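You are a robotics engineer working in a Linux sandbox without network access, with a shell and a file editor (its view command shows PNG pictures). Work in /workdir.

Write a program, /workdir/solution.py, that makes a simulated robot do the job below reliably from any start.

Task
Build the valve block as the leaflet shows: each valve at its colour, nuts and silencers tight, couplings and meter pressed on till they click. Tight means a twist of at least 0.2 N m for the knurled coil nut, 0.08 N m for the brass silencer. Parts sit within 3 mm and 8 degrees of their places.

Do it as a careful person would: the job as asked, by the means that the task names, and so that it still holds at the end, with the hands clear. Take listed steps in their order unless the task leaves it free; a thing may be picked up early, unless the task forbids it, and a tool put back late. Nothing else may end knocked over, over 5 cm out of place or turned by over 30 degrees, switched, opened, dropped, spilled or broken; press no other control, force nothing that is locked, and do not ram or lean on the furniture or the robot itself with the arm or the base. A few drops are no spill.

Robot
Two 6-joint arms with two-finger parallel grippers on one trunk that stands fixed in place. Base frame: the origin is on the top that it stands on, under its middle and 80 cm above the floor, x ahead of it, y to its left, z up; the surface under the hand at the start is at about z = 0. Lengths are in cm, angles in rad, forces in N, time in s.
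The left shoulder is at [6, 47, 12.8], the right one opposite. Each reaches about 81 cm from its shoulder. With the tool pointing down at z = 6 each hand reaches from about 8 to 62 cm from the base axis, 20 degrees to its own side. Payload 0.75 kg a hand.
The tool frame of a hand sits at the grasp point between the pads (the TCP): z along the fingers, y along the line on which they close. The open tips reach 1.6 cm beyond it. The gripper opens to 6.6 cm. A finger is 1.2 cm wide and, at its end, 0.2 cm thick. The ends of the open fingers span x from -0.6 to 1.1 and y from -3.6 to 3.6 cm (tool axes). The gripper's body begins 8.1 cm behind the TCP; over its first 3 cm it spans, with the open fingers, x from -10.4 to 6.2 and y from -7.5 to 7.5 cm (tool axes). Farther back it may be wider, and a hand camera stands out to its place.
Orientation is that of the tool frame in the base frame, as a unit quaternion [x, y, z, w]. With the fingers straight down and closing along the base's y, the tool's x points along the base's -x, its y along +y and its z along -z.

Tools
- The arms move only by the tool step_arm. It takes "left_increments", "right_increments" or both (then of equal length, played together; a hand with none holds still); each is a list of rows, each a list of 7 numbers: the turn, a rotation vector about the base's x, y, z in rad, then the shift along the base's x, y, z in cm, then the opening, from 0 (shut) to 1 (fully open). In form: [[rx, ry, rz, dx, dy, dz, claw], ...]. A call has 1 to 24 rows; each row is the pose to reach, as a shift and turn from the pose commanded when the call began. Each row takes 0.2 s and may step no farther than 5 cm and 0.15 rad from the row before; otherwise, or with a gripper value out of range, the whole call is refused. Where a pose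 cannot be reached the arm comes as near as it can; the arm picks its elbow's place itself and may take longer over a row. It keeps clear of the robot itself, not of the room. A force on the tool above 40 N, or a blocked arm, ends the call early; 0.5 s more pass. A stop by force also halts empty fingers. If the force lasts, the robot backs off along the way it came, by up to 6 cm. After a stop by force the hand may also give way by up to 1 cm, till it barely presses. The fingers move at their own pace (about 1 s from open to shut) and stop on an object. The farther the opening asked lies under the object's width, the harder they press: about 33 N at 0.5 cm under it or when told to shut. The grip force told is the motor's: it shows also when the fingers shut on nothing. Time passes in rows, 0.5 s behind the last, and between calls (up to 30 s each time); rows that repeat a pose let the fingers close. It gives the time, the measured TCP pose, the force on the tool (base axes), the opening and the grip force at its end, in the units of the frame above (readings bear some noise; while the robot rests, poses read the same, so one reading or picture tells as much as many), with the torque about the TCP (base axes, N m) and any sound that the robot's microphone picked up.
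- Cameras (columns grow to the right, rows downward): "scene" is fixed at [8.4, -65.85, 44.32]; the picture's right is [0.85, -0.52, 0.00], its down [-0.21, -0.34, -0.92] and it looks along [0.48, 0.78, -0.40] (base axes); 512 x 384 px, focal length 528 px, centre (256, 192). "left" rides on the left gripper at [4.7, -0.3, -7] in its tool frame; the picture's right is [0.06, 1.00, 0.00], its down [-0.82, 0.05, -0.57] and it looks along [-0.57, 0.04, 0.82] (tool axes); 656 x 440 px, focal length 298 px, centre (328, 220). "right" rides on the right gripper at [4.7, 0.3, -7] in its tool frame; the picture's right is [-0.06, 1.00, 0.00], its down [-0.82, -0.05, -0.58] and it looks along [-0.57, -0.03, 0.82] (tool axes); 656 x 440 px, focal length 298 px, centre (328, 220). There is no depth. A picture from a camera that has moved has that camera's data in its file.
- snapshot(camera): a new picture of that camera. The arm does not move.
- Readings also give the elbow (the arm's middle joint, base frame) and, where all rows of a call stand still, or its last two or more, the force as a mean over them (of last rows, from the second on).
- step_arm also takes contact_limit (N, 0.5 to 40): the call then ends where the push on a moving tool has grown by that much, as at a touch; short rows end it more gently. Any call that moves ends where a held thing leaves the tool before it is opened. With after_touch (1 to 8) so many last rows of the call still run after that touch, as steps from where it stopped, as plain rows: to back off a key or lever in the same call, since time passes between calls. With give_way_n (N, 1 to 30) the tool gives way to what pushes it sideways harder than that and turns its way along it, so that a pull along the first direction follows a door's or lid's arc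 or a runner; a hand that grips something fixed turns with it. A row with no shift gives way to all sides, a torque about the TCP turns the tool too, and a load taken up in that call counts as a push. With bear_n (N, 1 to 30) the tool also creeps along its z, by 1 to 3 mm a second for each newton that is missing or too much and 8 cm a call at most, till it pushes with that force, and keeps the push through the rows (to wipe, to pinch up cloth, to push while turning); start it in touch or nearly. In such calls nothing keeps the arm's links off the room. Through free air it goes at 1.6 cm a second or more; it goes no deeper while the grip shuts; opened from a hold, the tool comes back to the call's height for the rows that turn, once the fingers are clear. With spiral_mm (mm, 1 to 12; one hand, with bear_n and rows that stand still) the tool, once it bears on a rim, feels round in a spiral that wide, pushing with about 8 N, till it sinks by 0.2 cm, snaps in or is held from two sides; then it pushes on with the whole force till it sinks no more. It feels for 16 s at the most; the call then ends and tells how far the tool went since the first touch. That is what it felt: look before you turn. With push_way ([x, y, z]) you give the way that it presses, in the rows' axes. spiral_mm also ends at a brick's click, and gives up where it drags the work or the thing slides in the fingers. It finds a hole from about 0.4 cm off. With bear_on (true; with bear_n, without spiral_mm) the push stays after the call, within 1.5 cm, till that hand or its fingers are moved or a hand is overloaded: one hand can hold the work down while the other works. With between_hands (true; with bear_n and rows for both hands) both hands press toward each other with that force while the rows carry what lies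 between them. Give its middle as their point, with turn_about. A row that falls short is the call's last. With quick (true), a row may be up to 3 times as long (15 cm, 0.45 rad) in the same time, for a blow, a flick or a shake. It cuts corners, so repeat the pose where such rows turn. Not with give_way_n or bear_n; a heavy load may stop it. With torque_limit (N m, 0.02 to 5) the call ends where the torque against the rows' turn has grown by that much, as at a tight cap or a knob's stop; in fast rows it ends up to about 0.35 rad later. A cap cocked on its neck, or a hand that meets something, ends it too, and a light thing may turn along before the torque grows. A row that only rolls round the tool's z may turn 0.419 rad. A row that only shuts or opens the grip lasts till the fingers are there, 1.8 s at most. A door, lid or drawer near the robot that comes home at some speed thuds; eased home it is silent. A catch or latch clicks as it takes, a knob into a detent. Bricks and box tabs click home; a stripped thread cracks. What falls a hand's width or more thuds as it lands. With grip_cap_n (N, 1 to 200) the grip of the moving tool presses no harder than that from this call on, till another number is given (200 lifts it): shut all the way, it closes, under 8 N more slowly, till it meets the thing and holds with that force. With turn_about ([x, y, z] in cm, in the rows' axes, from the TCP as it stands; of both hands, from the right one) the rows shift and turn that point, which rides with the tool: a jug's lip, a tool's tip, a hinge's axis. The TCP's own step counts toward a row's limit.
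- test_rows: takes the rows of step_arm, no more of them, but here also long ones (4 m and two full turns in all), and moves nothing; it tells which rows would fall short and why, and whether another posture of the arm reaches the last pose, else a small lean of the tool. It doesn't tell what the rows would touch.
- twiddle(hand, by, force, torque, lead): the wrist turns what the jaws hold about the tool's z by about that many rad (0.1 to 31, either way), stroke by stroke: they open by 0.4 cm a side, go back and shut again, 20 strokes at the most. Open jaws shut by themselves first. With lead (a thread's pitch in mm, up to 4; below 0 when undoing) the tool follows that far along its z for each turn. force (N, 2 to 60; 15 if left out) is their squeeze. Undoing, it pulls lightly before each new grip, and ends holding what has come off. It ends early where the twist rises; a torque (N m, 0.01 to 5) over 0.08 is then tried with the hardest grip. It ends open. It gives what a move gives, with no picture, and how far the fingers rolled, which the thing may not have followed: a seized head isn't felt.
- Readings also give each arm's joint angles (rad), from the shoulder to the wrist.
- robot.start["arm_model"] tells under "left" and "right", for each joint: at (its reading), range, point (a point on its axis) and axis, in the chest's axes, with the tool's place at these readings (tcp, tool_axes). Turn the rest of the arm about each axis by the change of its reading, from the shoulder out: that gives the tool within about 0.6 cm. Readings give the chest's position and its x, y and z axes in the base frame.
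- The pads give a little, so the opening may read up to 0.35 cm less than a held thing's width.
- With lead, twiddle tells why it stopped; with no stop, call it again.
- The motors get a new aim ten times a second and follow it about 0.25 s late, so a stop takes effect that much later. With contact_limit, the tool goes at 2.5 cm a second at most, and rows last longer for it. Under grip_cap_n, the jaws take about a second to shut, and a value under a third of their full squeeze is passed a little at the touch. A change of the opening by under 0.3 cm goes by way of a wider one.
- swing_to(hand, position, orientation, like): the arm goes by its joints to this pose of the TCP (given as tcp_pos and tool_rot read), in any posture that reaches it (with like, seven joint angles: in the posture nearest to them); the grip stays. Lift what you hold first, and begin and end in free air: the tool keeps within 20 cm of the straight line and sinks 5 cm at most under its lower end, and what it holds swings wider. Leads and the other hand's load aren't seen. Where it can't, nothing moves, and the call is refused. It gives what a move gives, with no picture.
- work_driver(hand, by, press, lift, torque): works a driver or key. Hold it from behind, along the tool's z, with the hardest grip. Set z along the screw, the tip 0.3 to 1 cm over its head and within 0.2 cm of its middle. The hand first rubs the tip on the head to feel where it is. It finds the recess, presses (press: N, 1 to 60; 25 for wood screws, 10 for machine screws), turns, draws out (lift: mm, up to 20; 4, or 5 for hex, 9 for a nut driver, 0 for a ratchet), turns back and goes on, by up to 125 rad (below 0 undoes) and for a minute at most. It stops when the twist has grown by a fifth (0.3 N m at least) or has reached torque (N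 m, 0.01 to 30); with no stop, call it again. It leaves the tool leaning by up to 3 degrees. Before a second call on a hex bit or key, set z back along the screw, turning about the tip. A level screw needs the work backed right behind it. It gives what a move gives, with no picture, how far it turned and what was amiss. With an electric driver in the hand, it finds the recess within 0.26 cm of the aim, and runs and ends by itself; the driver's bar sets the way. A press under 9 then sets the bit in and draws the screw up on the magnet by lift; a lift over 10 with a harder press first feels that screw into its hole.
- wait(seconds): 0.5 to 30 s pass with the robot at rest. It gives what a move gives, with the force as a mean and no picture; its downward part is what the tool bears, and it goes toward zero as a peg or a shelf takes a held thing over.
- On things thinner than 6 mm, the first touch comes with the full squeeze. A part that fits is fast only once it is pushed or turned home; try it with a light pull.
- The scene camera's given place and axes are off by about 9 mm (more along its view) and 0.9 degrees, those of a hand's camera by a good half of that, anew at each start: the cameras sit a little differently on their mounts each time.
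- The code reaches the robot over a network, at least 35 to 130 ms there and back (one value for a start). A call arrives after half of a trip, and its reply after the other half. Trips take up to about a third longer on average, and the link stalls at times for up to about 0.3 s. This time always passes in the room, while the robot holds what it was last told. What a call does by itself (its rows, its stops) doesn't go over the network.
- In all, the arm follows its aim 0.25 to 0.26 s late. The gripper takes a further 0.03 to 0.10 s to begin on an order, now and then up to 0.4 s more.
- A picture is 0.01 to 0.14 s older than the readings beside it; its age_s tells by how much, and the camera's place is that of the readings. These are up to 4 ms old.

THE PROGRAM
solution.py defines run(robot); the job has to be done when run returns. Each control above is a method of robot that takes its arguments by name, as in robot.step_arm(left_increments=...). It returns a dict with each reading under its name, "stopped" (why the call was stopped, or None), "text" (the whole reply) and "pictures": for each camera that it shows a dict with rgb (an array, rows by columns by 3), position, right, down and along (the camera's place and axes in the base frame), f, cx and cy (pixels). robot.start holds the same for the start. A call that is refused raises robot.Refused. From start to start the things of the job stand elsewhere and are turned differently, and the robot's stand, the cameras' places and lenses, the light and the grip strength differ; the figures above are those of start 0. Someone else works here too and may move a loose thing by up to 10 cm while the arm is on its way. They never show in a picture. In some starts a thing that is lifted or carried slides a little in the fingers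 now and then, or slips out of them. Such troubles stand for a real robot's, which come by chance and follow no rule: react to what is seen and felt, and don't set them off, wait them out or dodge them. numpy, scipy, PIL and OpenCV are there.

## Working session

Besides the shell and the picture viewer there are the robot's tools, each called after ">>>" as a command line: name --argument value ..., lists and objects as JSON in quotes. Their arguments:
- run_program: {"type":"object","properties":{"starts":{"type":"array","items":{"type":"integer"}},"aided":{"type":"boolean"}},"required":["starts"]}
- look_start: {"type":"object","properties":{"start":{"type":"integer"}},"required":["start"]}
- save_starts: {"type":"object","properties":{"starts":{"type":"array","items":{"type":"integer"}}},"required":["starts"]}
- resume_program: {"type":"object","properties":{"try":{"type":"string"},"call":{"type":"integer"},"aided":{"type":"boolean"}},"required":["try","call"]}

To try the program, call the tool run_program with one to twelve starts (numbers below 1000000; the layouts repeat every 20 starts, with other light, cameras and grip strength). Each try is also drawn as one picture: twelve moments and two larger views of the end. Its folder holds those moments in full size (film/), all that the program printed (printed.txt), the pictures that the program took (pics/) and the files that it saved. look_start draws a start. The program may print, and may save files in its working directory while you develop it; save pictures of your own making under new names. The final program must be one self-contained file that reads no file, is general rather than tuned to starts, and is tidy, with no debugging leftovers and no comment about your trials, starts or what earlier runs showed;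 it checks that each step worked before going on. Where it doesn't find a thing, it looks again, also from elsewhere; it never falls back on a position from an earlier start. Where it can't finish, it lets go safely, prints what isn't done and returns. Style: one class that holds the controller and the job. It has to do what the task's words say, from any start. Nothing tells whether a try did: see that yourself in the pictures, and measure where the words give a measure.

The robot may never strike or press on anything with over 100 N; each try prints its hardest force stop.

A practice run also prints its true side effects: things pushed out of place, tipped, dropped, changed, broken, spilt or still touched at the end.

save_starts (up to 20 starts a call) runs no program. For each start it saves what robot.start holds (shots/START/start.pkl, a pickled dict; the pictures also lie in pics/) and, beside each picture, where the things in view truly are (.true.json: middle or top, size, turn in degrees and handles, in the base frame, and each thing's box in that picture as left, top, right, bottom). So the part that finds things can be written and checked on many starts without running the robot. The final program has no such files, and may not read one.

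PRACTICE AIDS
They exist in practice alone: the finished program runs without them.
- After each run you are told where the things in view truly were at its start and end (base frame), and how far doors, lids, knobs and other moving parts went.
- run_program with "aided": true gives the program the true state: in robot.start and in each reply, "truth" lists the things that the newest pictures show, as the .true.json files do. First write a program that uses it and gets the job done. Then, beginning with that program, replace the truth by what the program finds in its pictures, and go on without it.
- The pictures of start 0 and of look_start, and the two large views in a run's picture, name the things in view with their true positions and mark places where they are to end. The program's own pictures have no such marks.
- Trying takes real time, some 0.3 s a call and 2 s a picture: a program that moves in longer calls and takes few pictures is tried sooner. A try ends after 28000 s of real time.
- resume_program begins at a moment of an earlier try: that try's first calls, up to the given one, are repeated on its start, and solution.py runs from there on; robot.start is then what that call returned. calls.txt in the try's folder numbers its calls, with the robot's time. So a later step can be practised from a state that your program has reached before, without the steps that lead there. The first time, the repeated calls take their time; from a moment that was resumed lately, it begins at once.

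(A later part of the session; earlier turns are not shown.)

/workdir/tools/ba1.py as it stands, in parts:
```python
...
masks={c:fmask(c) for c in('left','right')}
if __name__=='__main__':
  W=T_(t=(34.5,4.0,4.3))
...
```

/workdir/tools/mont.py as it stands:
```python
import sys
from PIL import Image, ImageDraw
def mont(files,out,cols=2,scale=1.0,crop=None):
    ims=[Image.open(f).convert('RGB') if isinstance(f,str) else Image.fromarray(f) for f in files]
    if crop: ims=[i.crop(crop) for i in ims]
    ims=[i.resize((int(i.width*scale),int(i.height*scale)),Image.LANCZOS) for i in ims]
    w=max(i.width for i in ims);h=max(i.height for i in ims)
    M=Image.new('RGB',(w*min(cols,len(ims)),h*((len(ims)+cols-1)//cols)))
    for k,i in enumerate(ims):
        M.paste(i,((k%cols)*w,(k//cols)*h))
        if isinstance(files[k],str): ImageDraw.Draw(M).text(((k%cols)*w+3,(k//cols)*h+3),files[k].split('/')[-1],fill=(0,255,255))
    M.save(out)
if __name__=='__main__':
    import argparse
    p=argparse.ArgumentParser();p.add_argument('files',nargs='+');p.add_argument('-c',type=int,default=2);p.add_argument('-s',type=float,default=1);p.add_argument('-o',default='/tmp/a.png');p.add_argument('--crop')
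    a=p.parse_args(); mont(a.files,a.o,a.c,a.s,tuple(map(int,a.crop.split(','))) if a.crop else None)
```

View /tmp/a.png

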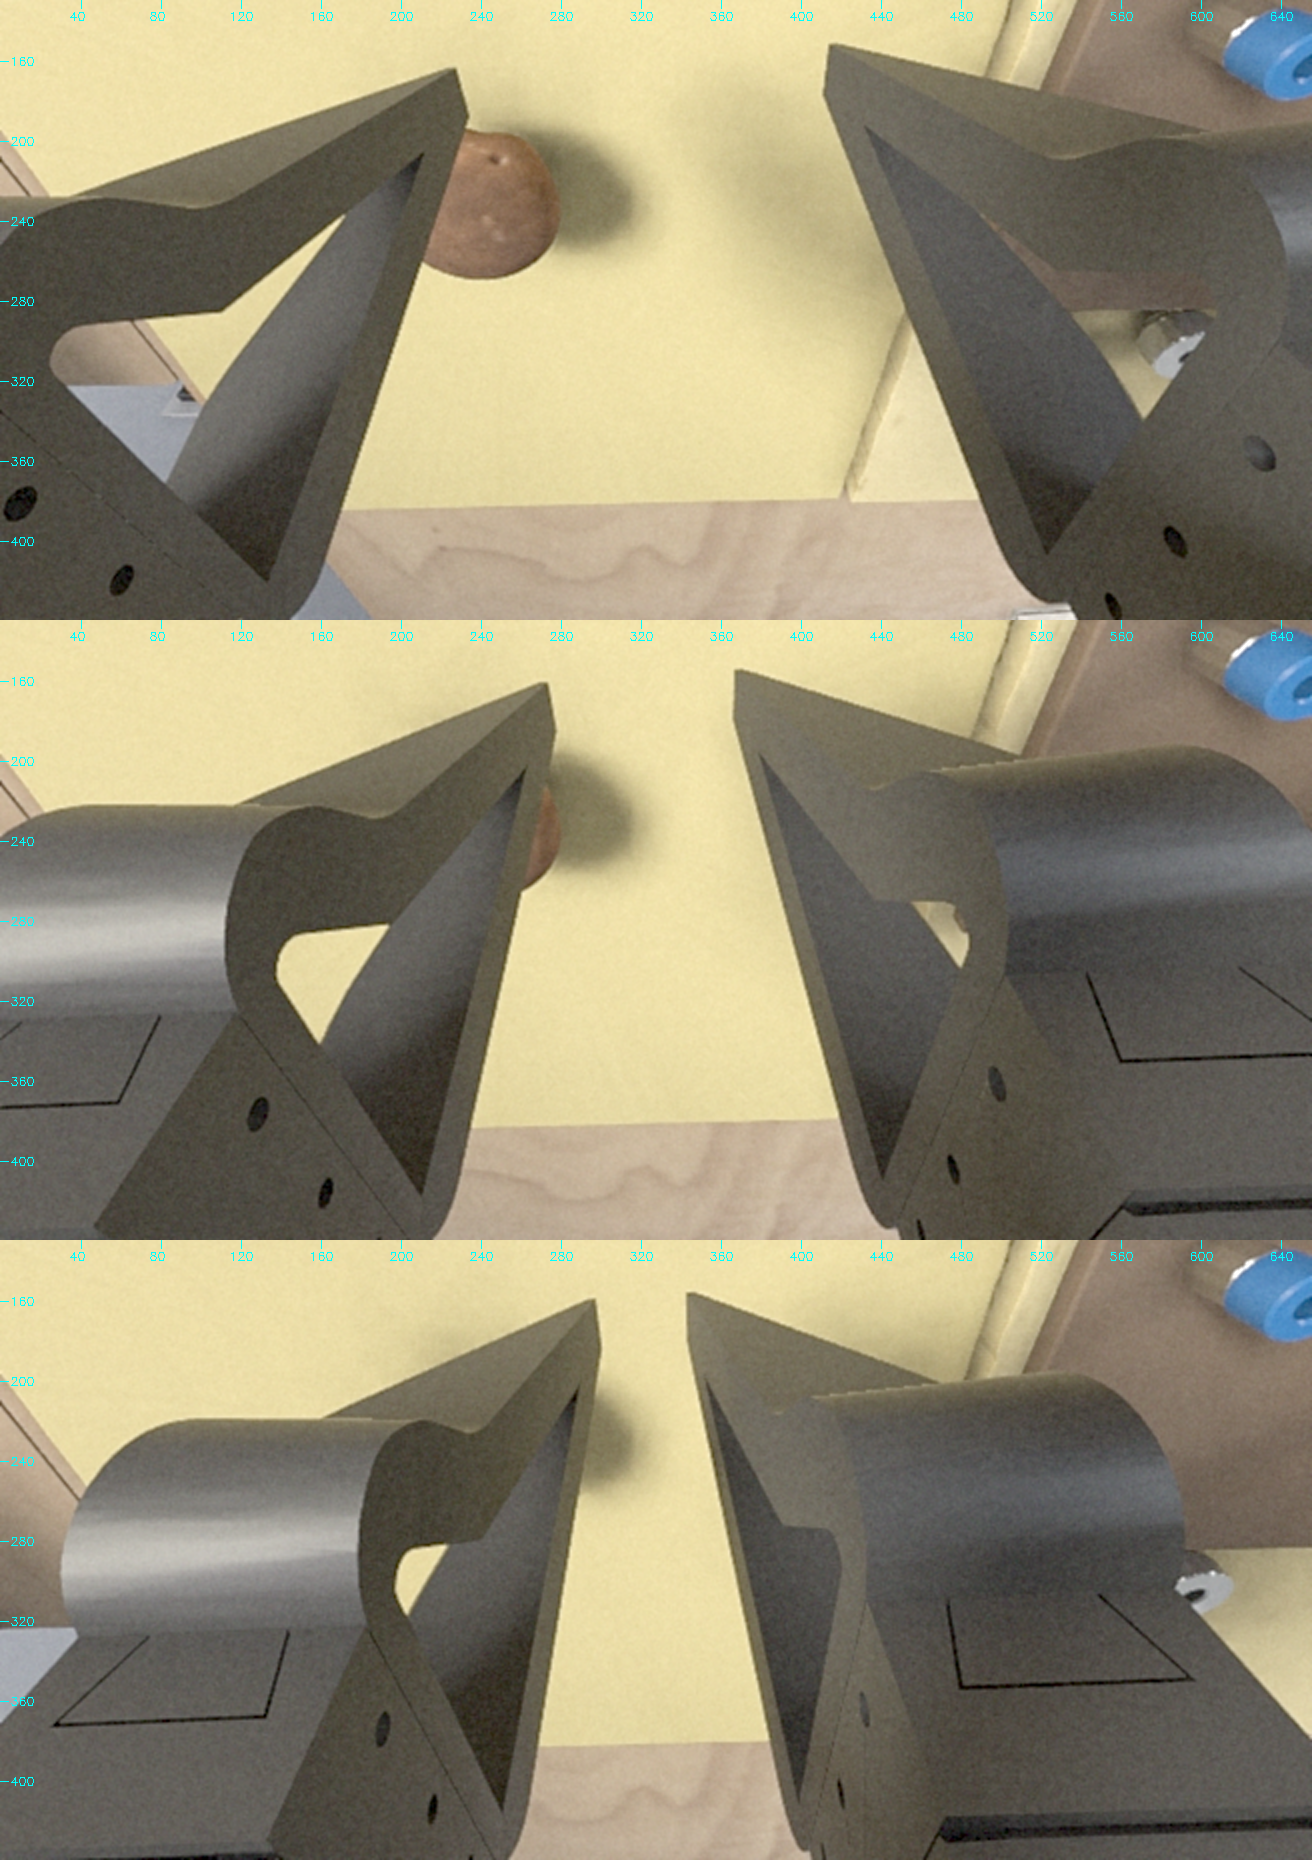

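```bash
cd /workdir; mkdir -p src; cat > src/a_geo.py <<'E'
"""Builds the valve block with two soft arms that are guided by their hand cameras.

Lengths are in cm. A pose is a 4x4 matrix, a twist is [turn, shift].
"""
from collections import namedtuple
from types import SimpleNamespace

import cv2
import numpy as np
from numpy.linalg import inv, norm
from scipy.spatial import ConvexHull
from scipy.spatial.transform import Rotation

DEG = np.pi / 180
UP = np.array([0.0, 0.0, 1.0])


# ---------------------------------------------------------------- geometry

def pose(turn=(0, 0, 0), shift=(0, 0, 0)):
    """A pose from a rotation (vector or matrix) and a shift."""
    result = np.eye(4)
    turn = np.array(turn, float)
    result[:3, :3] = turn if turn.ndim == 2 else cv2.Rodrigues(turn)[0]
    result[:3, 3] = shift
    return result


def at(x=0.0, y=0.0, z=0.0, yaw=0.0):
    return pose(UP * yaw, (x, y, z))


def apply(frame, points):
    return np.asarray(points, float) @ frame[:3, :3].T + frame[:3, 3]


def twist(start, end):
    """The turn and the shift that lead from one pose to another, in their common axes."""
    turn = Rotation.from_matrix(end[:3, :3] @ start[:3, :3].T).as_rotvec()
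    return np.r_[turn, end[:3, 3] - start[:3, 3]]


def moved(frame, step):
    return pose(pose(step[:3])[:3, :3] @ frame[:3, :3], frame[:3, 3] + step[3:])


def raised(frame, height):
    return at(z=height) @ frame


def tilt_of(frame):
    return np.arccos(np.clip(frame[2, 2], -1, 1))


def yaw_of(frame):
    return np.arctan2(frame[1, 0] - frame[0, 1], frame[0, 0] + frame[1, 1])


def wrapped(angle):
    return (angle + np.pi) % (2 * np.pi) - np.pi


def pointing(place, yaw=0.0, pitch=0.0, roll=0.0):
    """A tool pose with the fingers down; a positive pitch points them away from the camera."""
    turn = Rotation.from_euler("ZYXY", [yaw, -pitch, roll, 0][:3] + [0])
    return pose(turn.as_matrix() @ np.diag([-1.0, 1.0, -1.0]), place)
E
python - <<'E'
import re
s=open('/workdir/src/a_geo.py').read()
s=s.replace('Rotation.from_euler("ZYXY", [yaw, -pitch, roll, 0][:3] + [0])','Rotation.from_euler("ZYX", [yaw, -pitch, roll])')
open('/workdir/src/a_geo.py','w').write(s)
E
cat > src/b_fit.py <<'E'


# ---------------------------------------------------------------- outlines in pictures

# A model is a list of convex shapes. A body shows its outline and hides what is behind it,
# a face shows its rim from the front. The tint is what a shape has more of than its surroundings.
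Shape = namedtuple("Shape", "points tint weight planes")
TINTS = {"any": (0, 0, 0), "red": (1, -.7, -.3), "yellow": (.5, .5, -1), "blue": (-1, 0, 1),
         "green": (-.8, 1, -.2), "brass": (.7, .3, -1), "dark": (-.4, -.4, -.4), "light": (.4, .4, .4)}


def body(*layers, tint="any", weight=1.0):
    points = np.vstack(layers)
    return Shape(points, tint, weight, np.unique(ConvexHull(points).equations.round(5), axis=0))


def face(points, tint="any", weight=1.0):
    return Shape(np.array(points, float), tint, weight, None)


def ring(radius, z, x=0.0, y=0.0, corners=28):
    angle = np.arange(corners) * 2 * np.pi / corners
    return np.c_[x + radius * np.cos(angle), y + radius * np.sin(angle), np.full(corners, z)]


def rectangle(x0, x1, y0, y1, z):
    return np.array([[x0, y0, z], [x1, y0, z], [x1, y1, z], [x0, y1, z]], float)


def placed(model, frame, weight=1.0):
    result = []
    for shape in model:
        planes = None if shape.planes is None else shape.planes @ inv(frame)
        result.append(Shape(apply(frame, shape.points), shape.tint, shape.weight * weight, planes))
    return result


def project(view, points):
    return points[..., :2] / np.maximum(points[..., 2:], 0.3) * view.focal + view.centre


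def silhouette(view, model, frame, grow=0):
    """The pixels that a model covers; frame is its pose in the camera's axes."""
    mask = np.zeros(view.image.shape[:2], np.uint8)
    for shape in model:
        points = apply(frame, shape.points)
        if points[:, 2].max() > 1:
            cv2.fillConvexPoly(mask, cv2.convexHull(project(view, points).round().astype(np.int32)), 1)
    return cv2.dilate(mask, np.ones((2 * grow + 1,) * 2)) > 0


def behind(planes, eye, points):
    """Which points a convex body hides from the eye."""
    start = planes[:, :3] @ eye + planes[:, 3] - 0.02
    rate = (points - eye) @ planes[:, :3].T + 1e-12
    enter = np.where(rate < 0, -start / rate, 0).max(1)
    leave = np.where(rate > 0, -start / rate, 1).min(1)
    return (enter < leave) & (enter < 0.993)


def outline(view, model, frame, hidden=None):
    """Points on a model's visible edges, with their normals in the picture, tints and weights."""
    eye = inv(frame)[:3, 3]
    rows = [np.zeros((0, 10))]
    for index, shape in enumerate(model):
        corners = shape.points
        seen = apply(frame, corners)
        if shape.weight == 0 or seen[:, 2].min() < 1:
            continue
        if shape.planes is None:
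            normal = np.cross(corners[1] - corners[0], corners[2] - corners[1])
            if normal @ (eye - corners[0]) < 0.15 * norm(normal) * norm(eye - corners[0]):
                continue
        pixels = project(view, seen)
        first = cv2.convexHull(pixels.astype(np.float32), returnPoints=False).ravel()
        second = np.roll(first, -1)
        lengths = norm(pixels[second] - pixels[first], axis=1)
        ends = np.r_[0, np.cumsum(lengths)]
        along = np.arange(1.5, ends[-1], max(3, ends[-1] / 250))
        side = np.searchsorted(ends, along) - 1
        a, b = first[side], second[side]
        share = (along - ends[side]) / lengths[side]
        share = share * seen[a, 2] / (share * seen[a, 2] + (1 - share) * seen[b, 2])
        points = corners[a] + share[:, None] * (corners[b] - corners[a])
        normals = (pixels[b] - pixels[a])[:, ::-1] * [1, -1] / lengths[side, None]
        normals *= np.sign(np.sum(normals * (pixels[a] - pixels.mean(0)), 1))[:, None]
        rows.append(np.c_[points, normals, np.tile([*TINTS[shape.tint], shape.weight, index], (len(a), 1))])
    rows = np.vstack(rows)
    pixels = project(view, apply(frame, rows[:, :3])).round().astype(int)
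    inside = np.all((pixels > 3) & (pixels < np.array(view.image.shape[1::-1]) - 4), 1)
    if hidden is not None:
        inside[inside] = ~hidden[pixels[inside, 1], pixels[inside, 0]]
    rows = rows[inside]
    for index, shape in enumerate(model):
        if shape.planes is not None:
            rows = rows[~behind(shape.planes, eye, rows[:, :3]) | (rows[:, 9] == index)]
    return SimpleNamespace(points=rows[:, :3], normals=rows[:, 3:5], tints=rows[:, 5:8],
                           weights=rows[:, 8], shapes=rows[:, 9].astype(int))


def nearest_edges(view, pixels, normals, tints, reach):
    """How far along each normal the best edge lies, and how strong it is."""
    steps = np.arange(-reach - 1, reach + 1.01, 0.5)
    profile = 0
    for aside in (-1, 0, 1):
        grid = pixels[:, None] + steps[:, None] * normals[:, None] + aside * (normals[:, ::-1] * [1, -1])[:, None]
        profile = profile + cv2.remap(view.image, grid.astype(np.float32), None, cv2.INTER_LINEAR,
                                      borderMode=cv2.BORDER_REPLICATE) / 3
    drop, steps = profile[:, :-2] - profile[:, 2:], steps[1:-1]
    strength = np.where(tints.any(1)[:, None], np.einsum("nsc,nc->ns", drop, tints), 0.6 * norm(drop, axis=2))
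    middle = strength[:, 1:-1]
    merit = np.where((middle >= strength[:, 2:]) & (middle > strength[:, :-2]),
                     middle * np.exp(-0.8 * (steps[1:-1] / reach) ** 2), -1)
    best, every = merit.argmax(1) + 1, np.arange(len(pixels))
    before, peak, after = (strength[every, best + k] for k in (-1, 0, 1))
    shift = np.clip(0.5 * (before - after) / np.minimum(before - 2 * peak + after, -1e-6), -0.5, 0.5)
    return steps[best] + 0.5 * shift, np.where(merit.max(1) > 0, peak, 0)


def fit(sights, model, guess, spread, reaches=(10, 6, 4, 3, 2), start=None):
    """Moves a model till its edges lie on those of the pictures.

    A sight is (view, pose of the guess's parent frame in the camera, mask of hidden pixels).
    The spread says how far the pose may lie from the guess, as a twist in the model's axes.
    """
    frame = guess if start is None else start
    prior = np.diag(1 / np.square(spread))
    result = SimpleNamespace(pose=frame, score=0.0, count=0, information=prior, edges=[])
    for reach in reaches:
        found = []
        for view, parent, hidden in sights:
            edges = outline(view, model, parent @ frame, hidden)
            if len(edges.points):
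                pixels = project(view, apply(parent @ frame, edges.points))
                shift, strength = nearest_edges(view, pixels, edges.normals, edges.tints, reach)
                edges.goal = np.sum(pixels * edges.normals, 1) + shift
                edges.sharp = np.clip((strength - 1.5) / 5, 0, 1)
                found.append((view, parent, edges))
        if not found:
            return result
        for step in range(4):
            information, pull = prior.copy(), prior @ twist(np.eye(4), inv(frame) @ guess)
            for view, parent, edges in found:
                seen = apply(parent @ frame, edges.points)
                edges.miss = edges.goal - np.sum(project(view, seen) * edges.normals, 1)
                slope = np.c_[edges.normals, -np.sum(edges.normals * seen[:, :2], 1) / seen[:, 2]]
                slope = slope * view.focal / seen[:, 2:] @ (parent @ frame)[:3, :3]
                slope = np.c_[np.cross(edges.points, slope), slope]
                trust = edges.weights * edges.sharp / (1 + (edges.miss / max(0.6, reach / (1.5 + step))) ** 2) ** 2
                information += slope.T @ (slope * trust[:, None])
                pull += slope.T @ (trust * edges.miss)
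            change = np.linalg.solve(information, pull)
            frame = frame @ pose(change[:3], change[3:])
    result.edges = [edges for _, _, edges in found]
    weights = np.concatenate([edges.weights for edges in result.edges])
    hits = np.concatenate([edges.sharp / (1 + (edges.miss / 1.1) ** 4) for edges in result.edges])
    result.pose, result.information, result.count = frame, information, weights.sum()
    result.score = weights @ hits / (weights.sum() + 5)
    return result
E
cat > dev/h.py <<'E'
"dev helpers: loads the source pieces into one namespace"
import glob,pickle,sys,os,time
_files=sorted(glob.glob('/workdir/src/*.py'))
for _f in _files: exec(compile(open(_f).read(),_f,'exec'))
sys.path.insert(0,'/workdir/tools')
from mont import mont
np.set_printoptions(precision=2,suppress=True,linewidth=200)
def campose(p): return pose(Rotation.from_matrix(np.array([p['right'],p['down'],p['along']]).T).as_matrix(),p['position'])
def rT(read,h): return pose(Rotation.from_quat(read[h+'_tool_rot']).as_matrix(),read[h+'_tcp_pos'])
def mkview(p): return SimpleNamespace(image=cv2.GaussianBlur(p['rgb'].astype(np.float32),(0,0),.7),focal=p['f'],centre=np.array([p['cx'],p['cy']])-.5,rgb=p['rgb'])
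def draw(view,frame,edges,sc=2,im=None,gamma=.7):
    if im is None: im=cv2.resize((255*(np.clip(view.image,0,255)/255.)**gamma).astype(np.uint8),None,fx=sc,fy=sc,interpolation=cv2.INTER_CUBIC)
    for u,e,w in zip(project(view,apply(frame,edges.points)),edges.miss,edges.sharp):
        cv2.circle(im,(int((u[0]+.5)*sc),int((u[1]+.5)*sc)),1,(0,255,0) if abs(e)<.9 and w>.3 else (255,0,255) if w>.3 else (0,120,255),-1)
    return im
def load(run): return pickle.load(open(f'/workdir/runs/{run}/log.pkl','rb'))
E
cat > tools/f1.py <<'E'
import sys; sys.path.insert(0,'dev')
from h import *
for s in (100,101,102,103):
    D=load(f'007_start{s}')
    for i in(0,14):
        l=D['log'][i]; p=l['pic']; print(s,l['cam'],p['f'],p['cx'],p['cy'],(inv(rT(l['read'],l['cam']))@campose(p))[:3,3],p.keys() if s==100 and i==0 else '')
# triangulate finger landmarks from the two fingers' symmetry (right camera of start 0)
X=pose(np.array([[-.0596,-.8167,-.5739],[.9982,-.0488,-.0343],[0,-.5749,.8182]]),[4.70,.30,-6.98])
def tri(obs):
    A=[];b=[]
    for (u,v),s,w in obs:
        d=X[:3,:3]@[(u-327.5)/297.8,(v-219.5)/297.8,1]; d/=norm(d); P=np.eye(3)-np.outer(d,d)
        A.append(P@np.diag([1,s,1])); b.append(P@(X[:3,3]-[0,s*w/2,0]))
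    return np.linalg.lstsq(np.vstack(A),np.concatenate(b),rcond=None)[0]
f=lambda x,y,k:(x/2,(y-620*k)/2+130)
W=[6.59,3.3,1.6]
for n,pts in dict(tipnear=[(456,68),(831,44),(546,682),(736,670),(596,1299),(688,1293)],tipfar=[(468,117),(824,95),(556,730),(734,718),(601,1347),(687,1340)],
  low=[(340,520),(990,530),(468,1140),(842,1130),(536,1770),(776,1760)],kn=[(40,200),(1200,134),(240,805),(935,772),(325,1418),(820,1397)],knin=[(-60,330),(1275,345),(243,1015),(1000,978),(370,1632),(865,1603)]).items():
    print(n,tri([(f(*p,k//2),-1 if k%2==0 else 1,W[k//2]) for k,p in enumerate(pts)]))
E
python tools/f1.py
```

```text
100 left 297.8 328.0 220.0 [ 4.72 -0.31 -6.99] dict_keys(['position', 'right', 'down', 'along', 'f', 'cx', 'cy', 'age_s', 'rgb'])
100 right 297.8 328.0 220.0 [ 4.78  0.3  -7.04] 
101 left 297.8 328.0 220.0 [ 4.71 -0.28 -7.01] 
101 right 297.8 328.0 220.0 [ 4.72  0.17 -7.  ] 
102 left 297.8 328.0 220.0 [ 4.46 -0.24 -6.52] 
102 right 297.8 328.0 220.0 [ 4.72  0.33 -7.01] 
103 left 297.8 328.0 220.0 [ 4.72 -0.26 -6.99] 
103 right 297.8 328.0 220.0 [ 4.68  0.25 -7.03] 
tipnear [ 0.78 -0.13  2.11]
tipfar [-0.05 -0.16  2.  ]
low [-2.38  0.49 -3.67]
kn [ 2.75  0.43 -4.05]
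knin [ 2.12  0.38 -4.97]
```

```bash
cd /workdir; cat > tools/f2.py <<'E'
import sys; sys.path.insert(0,'dev')
from h import *
NOM={'left':pose(Rotation.from_matrix([[.0601,-.8167,-.5739],[.9982,.0491,.0347],[0,-.5749,.8182]]).as_matrix(),[4.72,-.29,-7.0]),
'right':pose(Rotation.from_matrix([[-.0596,-.8167,-.5739],[.9982,-.0488,-.0343],[0,-.5749,.8182]]).as_matrix(),[4.70,.30,-6.98])}
P=dict(xn=.45,xf=-.45,yi=-.13,yt=.03,z=1.6,Xf=-3.0,Yi=.5,Xn=2.3,Yo=2.4,Xo=2.0,kx=2.0,kz=-4.9,kr=.6,k0=.4,k1=2.8)
def finger(p,w):
    g=SimpleNamespace(**p); M=[]
    for s in(-1,1):
        f=lambda pts:np.array(pts,float)*[1,s,1]+[0,s*w/2,0]
        M.append(body(f([[g.xn,g.yi,g.z],[g.xf,g.yi,g.z],[g.xn,g.yt,g.z],[g.xf,g.yt,g.z],[g.Xf,g.Yi,-5],[g.Xn,g.Yi,-5],[g.Xo,g.Yo,-5],[-1,g.Yo,-5]]),tint='dark'))
        r=ring(g.kr,0,g.kx,g.kz,16)[:,[0,2,1]]
        M.append(body(f(np.r_[r+[0,g.k0,0],r+[0,g.k1,0]]),tint='dark',weight=.3))
        M.append(body(f([[x,y,z] for x,z in((2.3,-4.9),(-2.6,-4.5),(2.3,-5.9),(-2.6,-6.9)) for y in(.6,3.6)]),weight=0))
    return M
sets=[]
for s in range(100,112):
    L=load(f'007_start{s}')['log']
    for h in NOM:
        l=[x for x in L if x['cam']==h]
        def mk(ls):
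            v=mkview(ls[0]['pic']); v.image=np.mean([mkview(x['pic']).image for x in ls],0); return v
        sets.append((s,h,[(mk(l[:13]),l[3]['read'][h+'_grip_width']),(mk(l[13:]),l[13]['read'][h+'_grip_width'])]))
L=load('005_start0')['log']
sets+=[(0,'right',[(mkview(l['pic']),l['read']['right_grip_width']) for l in L[20:24]]),(0,'left',[(mkview(l['pic']),l['read']['left_grip_width']) for l in L[25:29]])]
pickle.dump(sets,open('/tmp/fsets.pkl','wb'))
ims=[]
for s,h,vs in sets[:6]:
    v,w=vs[0]; r=fit([(v,inv(NOM[h]),None)],finger(P,w),np.eye(4),[.002]*3+[.3]*3,(30,20,10,6,4))
    print(s,h,w,r.score,twist(np.eye(4),r.pose)); ims.append(draw(v,inv(NOM[h])@r.pose,r.edges[0],1)[100:])
mont(ims,'/tmp/a.png',2)
E
python tools/f2.py
```

```text
100 left 6.59 0.7002833963650151 [-0.    0.    0.   -0.29 -0.37  0.23]
100 right 6.59 0.6935296322512914 [ 0.    0.   -0.    0.62 -0.07 -0.73]
101 left 6.6 0.6261790856056395 [-0.    0.    0.    0.57  0.09 -0.15]
101 right 6.6 0.6144799664928781 [-0.    0.    0.    0.4   0.1   0.05]
102 left 6.59 0.6939051886383699 [-0.    0.    0.   -0.32  0.34  0.28]
102 right 6.59 0.6774192151105736 [ 0.    0.    0.    0.68 -0.13 -0.46]
```

View /tmp/a.png

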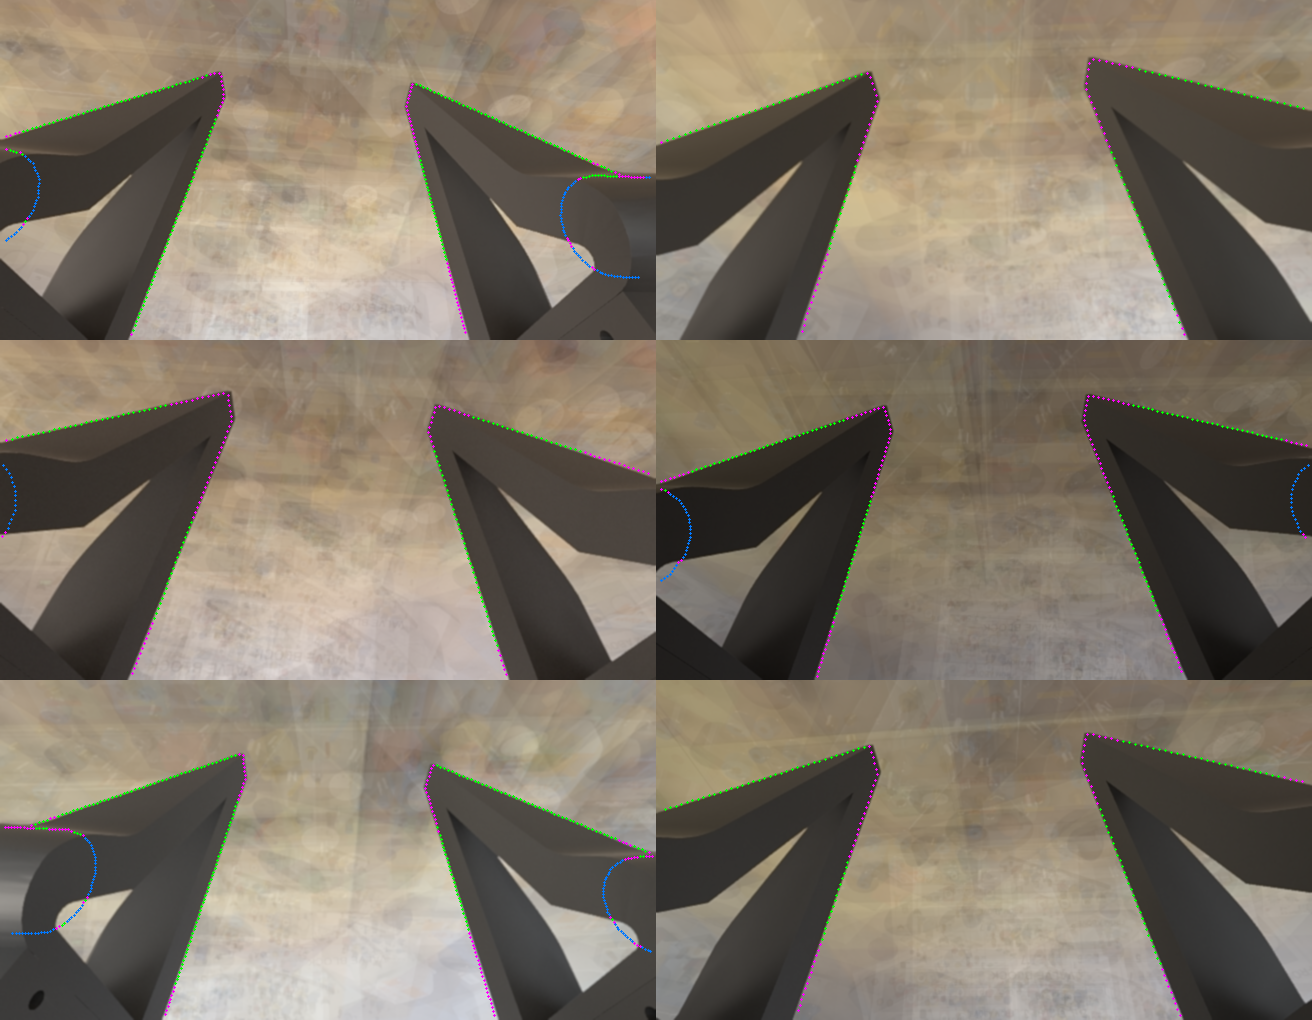

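```bash
cd /workdir; cat > dev/ba.py <<'E'
from h import *
def hulldist(view,frame,shape,pts):
    u=project(view,apply(frame,shape.points)); i=cv2.convexHull(u.astype(np.float32),returnPoints=False).ravel()
    a=u[i];t=np.roll(a,-1,0)-a;n=t[:,::-1]*[1,-1]/np.maximum(norm(t,axis=1),1e-9)[:,None]; n*=np.sign(np.sum(n*(a-u.mean(0)),1))[:,None]
    ok=norm(t,axis=1)>1e-3
    return (pts@n[ok].T-np.sum(n*a,1)[ok]).max(1)
def adjust(sets,modelfn,P,fixed=(),sig=.3,reaches=(6,4,3,3,2,2),verbose=True):
    """sets: list of namespace(pose,guess,spread,sights=[(view,parent,hidden,arg)])"""
    K=[k for k in P if k not in fixed]; P=dict(P); P0=dict(P)
    for reach in reaches:
        cache={}
        def M(j,arg):
            if (j,arg) not in cache: cache[j,arg]=modelfn({**P,**({K[j]:P[K[j]]+1e-3} if j>=0 else {})},arg)
            return cache[j,arg]
        H=np.eye(len(K))/sig**2; b=np.array([P0[k]-P[k] for k in K])/sig**2; keep=[]; es=[]
        for s in sets:
            Js=[];Bs=[];E=[];Wt=[]; s.edges=[]
            for view,parent,hidden,arg in s.sights:
                m=M(-1,arg); ed=outline(view,m,parent@s.pose,hidden); u=project(view,apply(parent@s.pose,ed.points))
                if not len(u): continue
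                sh,st=nearest_edges(view,u,ed.normals,ed.tints,reach); pts=u+sh[:,None]*ed.normals; ed.miss=sh; ed.sharp=np.clip((st-1.5)/5,0,1); s.edges.append(ed)
                def res(m,fr):
                    r=np.zeros(len(u))
                    for k in set(ed.shapes): i=ed.shapes==k; r[i]=hulldist(view,parent@fr,m[k],pts[i])
                    return r
                e=res(m,s.pose); I=np.eye(6)*1e-4
                Js.append(np.array([(e-res(m,s.pose@pose(d[:3],d[3:])))/1e-4 for d in I]).T)
                Bs.append(np.array([(e-res(M(j,arg),s.pose))/1e-3 for j in range(len(K))]).T)
                E.append(e); Wt.append(ed.weights*ed.sharp/(1+(e/(reach*.4))**2)**2)
            J=np.vstack(Js);B=np.vstack(Bs);e=np.concatenate(E);w=np.concatenate(Wt); pr=np.diag(1/np.square(s.spread))
            A=inv(J.T@(J*w[:,None])+pr); g=J.T@(w*e)+pr@twist(np.eye(4),inv(s.pose)@s.guess); JB=J.T@(B*w[:,None])
            H+=B.T@(B*w[:,None])-JB.T@A@JB; b+=B.T@(w*e)-JB.T@A@g; keep.append((A,g,JB)); es.append(np.median(abs(e[w>.01])))
        d=np.linalg.solve(H,b)
        for k,v in zip(K,d): P[k]+=v
        for s,(A,g,JB) in zip(sets,keep): c=A@(g-JB@d); s.pose=s.pose@pose(c[:3],c[3:])
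        if verbose: print('reach',reach,'err',np.round(np.mean(es),3),flush=True)
    print({k:round(float(v),3) for k,v in P.items()}); print('sd',{k:round(float(v),3) for k,v in zip(K,np.sqrt(np.diag(inv(H))))})
    return P
E
cat > tools/f3.py <<'E'
import sys; sys.path.insert(0,'dev')
from ba import *
src=open('tools/f2.py').read(); exec(src[src.index('NOM='):src.index('sets=[]')])
def finger(p,w):
    g=SimpleNamespace(**p); M=[]
    for s in(-1,1):
        f=lambda pts:np.array(pts,float)*[1,s,1]+[0,s*w/2,0]
        M.append(body(f([[g.xn,g.yi,g.z],[g.xf,g.yi,g.z],[g.xn,g.yt,g.z],[g.xf,g.yt,g.z],[g.Xf,g.Yi,-5],[g.Xn,g.Yi,-5],[g.Xo,g.Yo,-5],[-1,g.Yo,-5]]),tint='dark'))
        r=ring(g.kr,0,g.kx,g.kz,16)[:,[0,2,1]]
        M.append(body(f(np.r_[r+[0,g.k0,0],r+[0,g.k1,0]]),tint='dark',weight=0))
        M.append(body(f([[x,y,z] for x,z in((2.3,-4.9),(-2.6,-4.5),(2.3,-5.9),(-2.6,-6.9)) for y in(.6,3.6)]),weight=0))
    return M
P.update(kr=.75)
sets=[]
for s,h,vs in pickle.load(open('/tmp/fsets.pkl','rb')):
    v,w=vs[0]; r=fit([(v,inv(NOM[h]),None)],finger(P,w),np.eye(4),[.002]*3+[.3]*3,(30,20,10,6,4))
    hid=np.zeros((440,656),bool); hid[370:]=1
    sets.append(SimpleNamespace(n=(s,h),pose=r.pose,guess=np.eye(4),spread=[.009]*3+[.3]*3,sights=[(v,inv(NOM[h]),hid,w) for v,w in vs]))
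P=adjust(sets,finger,P,fixed=('z','kx','kz','kr','k0','k1','Xn'),sig=1,reaches=(8,6,4,3,3,2,2))
T=[]
for s in sets:
    v,par,hid,w=s.sights[0]; r=fit([(v,par,hid)],finger(P,w),np.eye(4),[.009]*3+[.3]*3,(30,20,10,6,4,2))
    t=twist(np.eye(4),s.pose); d=twist(s.pose,r.pose); print(s.n,t[:3]/DEG,t[3:],'| open only',d[:3]/DEG,d[3:],round(r.score,2)); T.append(t)
print(np.mean(T,0),np.std(T,0))
pickle.dump((P,{s.n:s.pose for s in sets}),open('/tmp/fing.pkl','wb'))
mont([draw(s.sights[k][0],s.sights[k][1]@s.pose,s.edges[k],1)[100:] for s in sets[:3] for k in(0,1)],'/tmp/a.png',2)
E
time python tools/f3.py
```

```text
reach 8 err 1.721
reach 6 err 0.374
reach 4 err 0.21
reach 3 err 0.169
reach 3 err 0.161
reach 2 err 0.106
reach 2 err 0.098
{'xn': 0.62, 'xf': -0.367, 'yi': -0.013, 'yt': 0.162, 'z': 1.6, 'Xf': -2.803, 'Yi': 0.675, 'Xn': 2.3, 'Yo': 3.165, 'Xo': 1.908, 'kx': 2.0, 'kz': -4.9, 'kr': 0.75, 'k0': 0.4, 'k1': 2.8}
sd {'xn': 0.043, 'xf': 0.043, 'yi': 0.002, 'yt': 0.009, 'Xf': 0.046, 'Yi': 0.004, 'Yo': 0.018, 'Xo': 0.044}
(100, 'left') [0.23 0.39 0.28] [-0.67 -0.37  0.72] | open only [ 0.06 -0.01  0.04] [-0.  0. -0.] 0.98
(100, 'right') [-0.12  0.03 -0.47] [ 0.29 -0.1  -0.27] | open only [-0.07 -0.01 -0.04] [-0. -0.  0.] 0.97
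(101, 'left') [-0.42  0.24  0.23] [0.23 0.13 0.42] | open only [ 0.04 -0.01  0.03] [-0.  0. -0.] 0.97
(101, 'right') [0.04 0.25 0.11] [0.04 0.09 0.62] | open only [-0.05 -0.01 -0.02] [ 0. -0. -0.] 0.97
(102, 'left') [ 0.03  0.19 -0.07] [-0.71  0.36  0.76] | open only [ 0.11 -0.04  0.09] [-0.    0.01 -0.  ] 0.98
(102, 'right') [-0.22 -0.03  0.04] [ 0.34 -0.14  0.07] | open only [-0.04 -0.01 -0.02] [-0. -0.  0.] 0.97
(103, 'left') [-0.25  0.    0.33] [ 0.06 -0.46  0.56] | open only [0.06 0.02 0.04] [ 0.  0. -0.] 0.97
(103, 'right') [ 0.37 -0.14  0.25] [ 0.06  0.29 -0.01] | open only [-0.12 -0.02 -0.07] [ 0. -0. -0.] 0.97
(104, 'left') [-0.5   0.06  0.46] [ 0.22 -0.3   0.29] | open only [ 0.06 -0.03  0.03] [ 0.  0. -0.] 0.97
(104, 'right') [-0.1   0.13 -0.03] [ 0.2   0.18 -0.21] | open only [-0.09 -0.04 -0.05] [-0. -0. -0.] 0.97
(105, 'left') [-0.13  0.15  0.22] [ 0.55  0.09 -1.17] | open only [ 0.1  -0.12  0.05] [-0.  0.  0.] 0.95
(105, 'right') [ 0.06  0.02 -0.28] [-0.6  -0.01  0.71] | open only [-0.08 -0.01 -0.05] [ 0. -0. -0.] 0.98
(106, 'left') [ 0.15 -0.65  0.4 ] [-0.07  0.05  0.16] | open only [ 0.03 -0.02  0.02] [ 0.    0.   -0.01] 0.97
(106, 'right') [-0.09 -0.44 -0.4 ] [-0.34 -0.1   0.58] | open only [-0.03  0.   -0.02] [ 0. -0. -0.] 0.97
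(107, 'left') [-0.05  0.19  0.07] [ 0.53 -0.1  -0.6 ] | open only [ 0.1  -0.    0.06] [-0.  0. -0.] 0.96
(107, 'right') [-0.09  0.14 -0.43] [-0.25 -0.4   0.33] | open only [-0.03 -0.02 -0.02] [-0. -0. -0.] 0.97
(108, 'left') [ 0.07 -0.09  0.45] [-0.24  0.06  0.85] | open only [0.03 0.01 0.02] [ 0.  0. -0.] 0.97
(108, 'right') [-0.26 -0.13  0.64] [ 0.2  -0.01 -0.71] | open only [-0.08 -0.26 -0.58] [0.52 0.22 0.5 ] 0.97
(109, 'left') [ 0.25 -0.18  0.4 ] [0.06 0.1  0.29] | open only [0.04 0.01 0.03] [-0.  0. -0.] 0.97
(109, 'right') [0.32 0.25 0.89] [-0.13  0.38  0.54] | open only [-0.34 -0.32 -1.44] [ 0.33  0.14 -0.57] 0.97
(110, 'left') [-0.34  0.03  0.04] [-0.21 -0.24 -0.68] | open only [ 0.06 -0.15  0.12] [ 0.47 -0.22  0.33] 0.24
(110, 'right') [ 0.09  0.04 -0.53] [ 0.34 -0.42 -0.6 ] | open only [-0.04 -0.05 -0.02] [-0. -0. -0.] 0.96
(111, 'left') [0.23 0.   0.22] [-0.01  0.55  0.03] | open only [ 0.03 -0.02  0.02] [ 0.    0.   -0.01] 0.97
(111, 'right') [-0.39  0.16  0.14] [-0.08  0.56  0.2 ] | open only [-0.09 -0.   -0.05] [ 0. -0. -0.] 0.97
(0, 'right') [ 0.26 -0.2  -0.27] [-0.13 -0.22  1.24] | open only [-0.04 -0.03 -0.03] [-0. -0.  0.] 0.97
(0, 'left') [-0.16 -0.59 -0.38] [ 0.03 -0.58 -0.04] | open only [ 0.11 -0.02  0.05] [-0.    0.    0.01] 0.88
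[-0.   -0.    0.   -0.01 -0.02  0.16] [0.   0.   0.01 0.32 0.3  0.56]
real	0m7.306s
user	0m6.981s
sys	0m0.446s
```

```bash
cd /workdir; cat > src/c_arm.py <<'E'


# ---------------------------------------------------------------- arm kinematics

JOINTS = [0, 1, 3, 4, 5, 6]


def arm_of(start, name):
    """The joint axes of an arm, from the robot's own description."""
    model = start["arm_model"][name]
    chest = pose(Rotation.from_matrix(np.transpose(start["chest axes"])).as_matrix(), start["chest position"])
    axes = np.array(model["axis"], float)[JOINTS] @ chest[:3, :3].T
    tool = pose(Rotation.from_matrix(np.transpose(model["tool_axes"])).as_matrix(), model["tcp"])
    return SimpleNamespace(home=np.array(model["at"])[JOINTS], limits=np.array(model["range"])[JOINTS],
                           axes=axes / norm(axes, axis=1)[:, None], tool=chest @ tool,
                           points=apply(chest, np.array(model["point"])[JOINTS]))


def forward(arm, angles):
    """The tool's pose and the twist of the tool for each radian of each joint."""
    frame, axes, points = np.eye(4), [], []
    for axis, point, angle in zip(arm.axes, arm.points, angles - arm.home):
        axes.append(frame[:3, :3] @ axis)
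        points.append(apply(frame, point))
        turn = cv2.Rodrigues(axis * angle)[0]
        frame = frame @ pose(turn, point - turn @ point)
    frame = frame @ arm.tool
    return frame, np.c_[axes, np.cross(axes, frame[:3, 3] - points)].T


def inverse(arm, frame, angles):
    """The joint angles for a pose, nearest to the given ones; None where there are none."""
    for _ in range(40):
        now, jacobian = forward(arm, angles)
        error = twist(now, frame)
        if np.abs(error).max() < 1e-4:
            return angles
        step = np.linalg.lstsq(jacobian, error, rcond=None)[0]
        angles = angles + step * min(1, 0.5 / np.abs(step).max())
    return None
E
cat > tools/m1.py <<'E'
import sys; sys.path.insert(0,'dev')
from ba import *
src=open('tools/f2.py').read(); exec(src[src.index('NOM='):src.index('P=dict')])
src=open('tools/f3.py').read(); exec(src[src.index('def finger'):src.index('P.update')])
FP,FX=pickle.load(open('/tmp/fing.pkl','rb'))
BP=dict(x0=-6.,x1=3.,y0=-14.,y1=14.,H=2.2,mx=-2.8,mw=.25,ml=1.5,mz=.01,nx=-4.6,nh=1.43,gx=-1.5,gy=11.8,sy=-11.8,s1=-4.1,s2=1.1,sh=.82,st=7.03,dx=1.4,dh=1.15,lz0=-1.9,lz1=-.36,ll=2.1,lx=-6.01,hh=.3,hr=.69,nr=.31,sr=.38,tr=.38,tr2=.38,dr=.235,nt=.2,nc=.2)
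def block(p,arg=None):
    g=SimpleNamespace(**p); M=[body(rectangle(g.x0,g.x1,g.y0,g.y1,0),rectangle(g.x0,g.x1,g.y0,g.y1,-g.H),weight=.05),face(rectangle(g.x0,g.x1,g.y0,g.y1,0),weight=.2)]
    def nip(x,y): return [body(ring(g.hr,0,x,y,6),ring(g.hr,g.hh,x,y,6),tint='brass'),body(ring(g.nr,g.hh,x,y),ring(g.nr,g.nh-g.nc,x,y),ring(g.nt,g.nh,x,y),tint='brass')]
    for y,c in zip((-6,0,6),('red','yellow','blue')):
        M+=[face(rectangle(g.mx-g.mw,g.mx+g.mw,y-g.ml,y+g.ml,g.mz),c),face([[g.lx,y-g.ll,g.lz0],[g.lx,y-g.ll,g.lz1],[g.lx,y+g.ll,g.lz1],[g.lx,y+g.ll,g.lz0]],c)]
        M+=nip(g.nx,y)+[body(ring(g.tr,0,0,y),ring(g.tr2,g.st-.1,0,y),ring(g.tr2-.1,g.st,0,y),weight=.5),body(ring(g.dr,0,g.dx,y),ring(g.dr,g.dh,g.dx,y),weight=.5)]
    M+=nip(g.gx,g.gy)
    for x in(g.s1,g.s2): M+=[body(ring(g.sr,0,x,g.sy),ring(g.sr,g.sh-.08,x,g.sy),ring(g.sr-.08,g.sh,x,g.sy),tint='brass')]
    return M
def fingerfit(v,h,w):
    M=finger(FP,w); best=None
    for d in [(0,0,0),(.5,0,.5),(-.5,0,.5),(.5,0,-.5),(-.5,0,-.5)]:
        r=fit([(v,inv(NOM[h]),None)],M,np.eye(4),[.009]*3+[.4]*3,(30,15,8,4,2),start=pose(shift=d))
        if best is None or r.score>best.score: best=r
        if r.score>.9: break
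    return best
def colour(view,tint):
    c=view.image/(view.image.sum(2,keepdims=True)+30); r,g,b=c[...,0],c[...,1],c[...,2]
    return {'red':(r-g-.15)/.1,'yellow':(np.minimum(g,r)-b-.14)/.1,'blue':(b-r-.1)/.1,'green':(g-r-.08)/.08}[tint].clip(0,1)
def blobs(view,tint,hidden):
    n,lab,st,c=cv2.connectedComponentsWithStats(((colour(view,tint)>.4)&~hidden).astype(np.uint8))
    return [(c[i],st[i,4]) for i in range(1,n) if 20<st[i,4]<2500]
def findblock(view,cam,hidden,M):
    "cam: camera pose in base"
    B=[blobs(view,t,hidden) for t in('red','yellow','blue')]; cands=[]
    ray=lambda u:cam[:3,:3]@np.r_[(u-view.centre)/view.focal,1]
    for (r,ar) in B[0]:
      for (b,ab) in B[2]:
        p,q=[ray(u)/-ray(u)[2] for u in(r,b)]; hgt=12/norm(q-p)
        mid=cam[:3,3]+hgt*(p+q)/2
        if not -2<mid[2]<10: continue
        u=project(view,apply(inv(cam),mid))
        if not any(norm(y-u)<.12*norm(r-b) for y,_ in B[1]): continue
        fr=at(*mid,np.arctan2(q[1]-p[1],q[0]-p[0])-np.pi/2)
        for off in((2.8,0,0),(6,0,1.1)):
            for a in(0,-.07,.07): cands.append(fr@pose((0,a,0))@at(*off))
    best=None
    for fr in cands:
        r=fit([(view,inv(cam),hidden)],M,fr,[.1]*3+[3]*3,(14,8,4,2))
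        if best is None or r.score>best.score: best=r
        if r.score>.75: break
    return best
if __name__=='__main__':
  M=block(BP); out={}
  for s,h,vs in pickle.load(open('/tmp/fsets.pkl','rb'))[:24]:
    r=fingerfit(vs[0][0],h,vs[0][1]); X=inv(r.pose)@NOM[h]; D=load(f'007_start{s}'); res=[]; t=time.time()
    for i,l in enumerate(D['log']):
        if l['cam']!=h or l['tag']!='calib': continue
        v=mkview(l['pic']); hid=silhouette(v,finger(FP,l['read'][h+'_grip_width']),inv(X),4); tool=campose(l['pic'])@inv(NOM[h])
        b=findblock(v,tool@X,hid,M); res.append((i,b and inv(tool@X)@b.pose,b.score if b else 0,b and b.information))
    out[s,h]=(X,res); print(s,h,round(r.score,2),np.array([x[2] for x in res]),round(time.time()-t,1),flush=True)
  pickle.dump(out,open('/tmp/m1.pkl','wb'))
E
time python tools/m1.py
```

```text
100 left 0.98 [0.83 0.83 0.85 0.85 0.87 0.82 0.84 0.8 ] 2.6
100 right 0.97 [0.83 0.81 0.   0.8  0.76 0.71 0.79 0.83] 3.8
101 left 0.98 [0.83 0.86 0.57 0.85 0.81 0.8  0.83 0.82] 1.7
101 right 0.98 [0.79 0.83 0.   0.78 0.79 0.78 0.82 0.83] 3.1
102 left 0.98 [0.83 0.83 0.   0.85 0.81 0.   0.   0.86] 3.5
102 right 0.97 [0.82 0.83 0.12 0.82 0.82 0.78 0.85 0.79] 3.0
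103 left 0.98 [0.81 0.82 0.   0.83 0.82 0.82 0.83 0.81] 1.7
103 right 0.97 [0.84 0.86 0.1  0.83 0.8  0.8  0.   0.86] 6.4
104 left 0.98 [0.85 0.85 0.   0.86 0.84 0.85 0.   0.85] 4.8
104 right 0.97 [0.82 0.8  0.13 0.83 0.77 0.82 0.83 0.79] 5.9
105 left 0.96 [0.83 0.8  0.   0.84 0.83 0.8  0.82 0.8 ] 1.8
105 right 0.98 [0.86 0.87 0.   0.83 0.8  0.84 0.   0.84] 3.8
106 left 0.98 [0.86 0.85 0.   0.87 0.83 0.84 0.   0.84] 3.2
106 right 0.98 [0.83 0.86 0.86 0.84 0.82 0.84 0.84 0.8 ] 2.8
107 left 0.97 [0.82 0.79 0.   0.82 0.77 0.78 0.   0.8 ] 0.9
107 right 0.98 [0.82 0.84 0.81 0.83 0.83 0.8  0.86 0.81] 2.3
108 left 0.98 [0.83 0.82 0.8  0.85 0.85 0.82 0.84 0.81] 1.9
108 right 0.97 [0.83 0.8  0.   0.81 0.82 0.81 0.   0.79] 2.1
109 left 0.98 [0.81 0.84 0.78 0.86 0.85 0.83 0.82 0.83] 1.9
109 right 0.97 [0.83 0.83 0.   0.84 0.84 0.83 0.84 0.81] 1.9
110 left 0.96 [0.85 0.84 0.   0.84 0.84 0.82 0.   0.85] 4.0
110 right 0.97 [0.82 0.84 0.78 0.83 0.81 0.76 0.84 0.79] 1.9
111 left 0.98 [0.8  0.75 0.   0.83 0.83 0.81 0.83 0.79] 1.5
111 right 0.98 [0.8  0.84 0.78 0.82 0.83 0.81 0.84 0.82] 2.1
real	1m10.457s
user	1m9.772s
sys	0m0.848s
```

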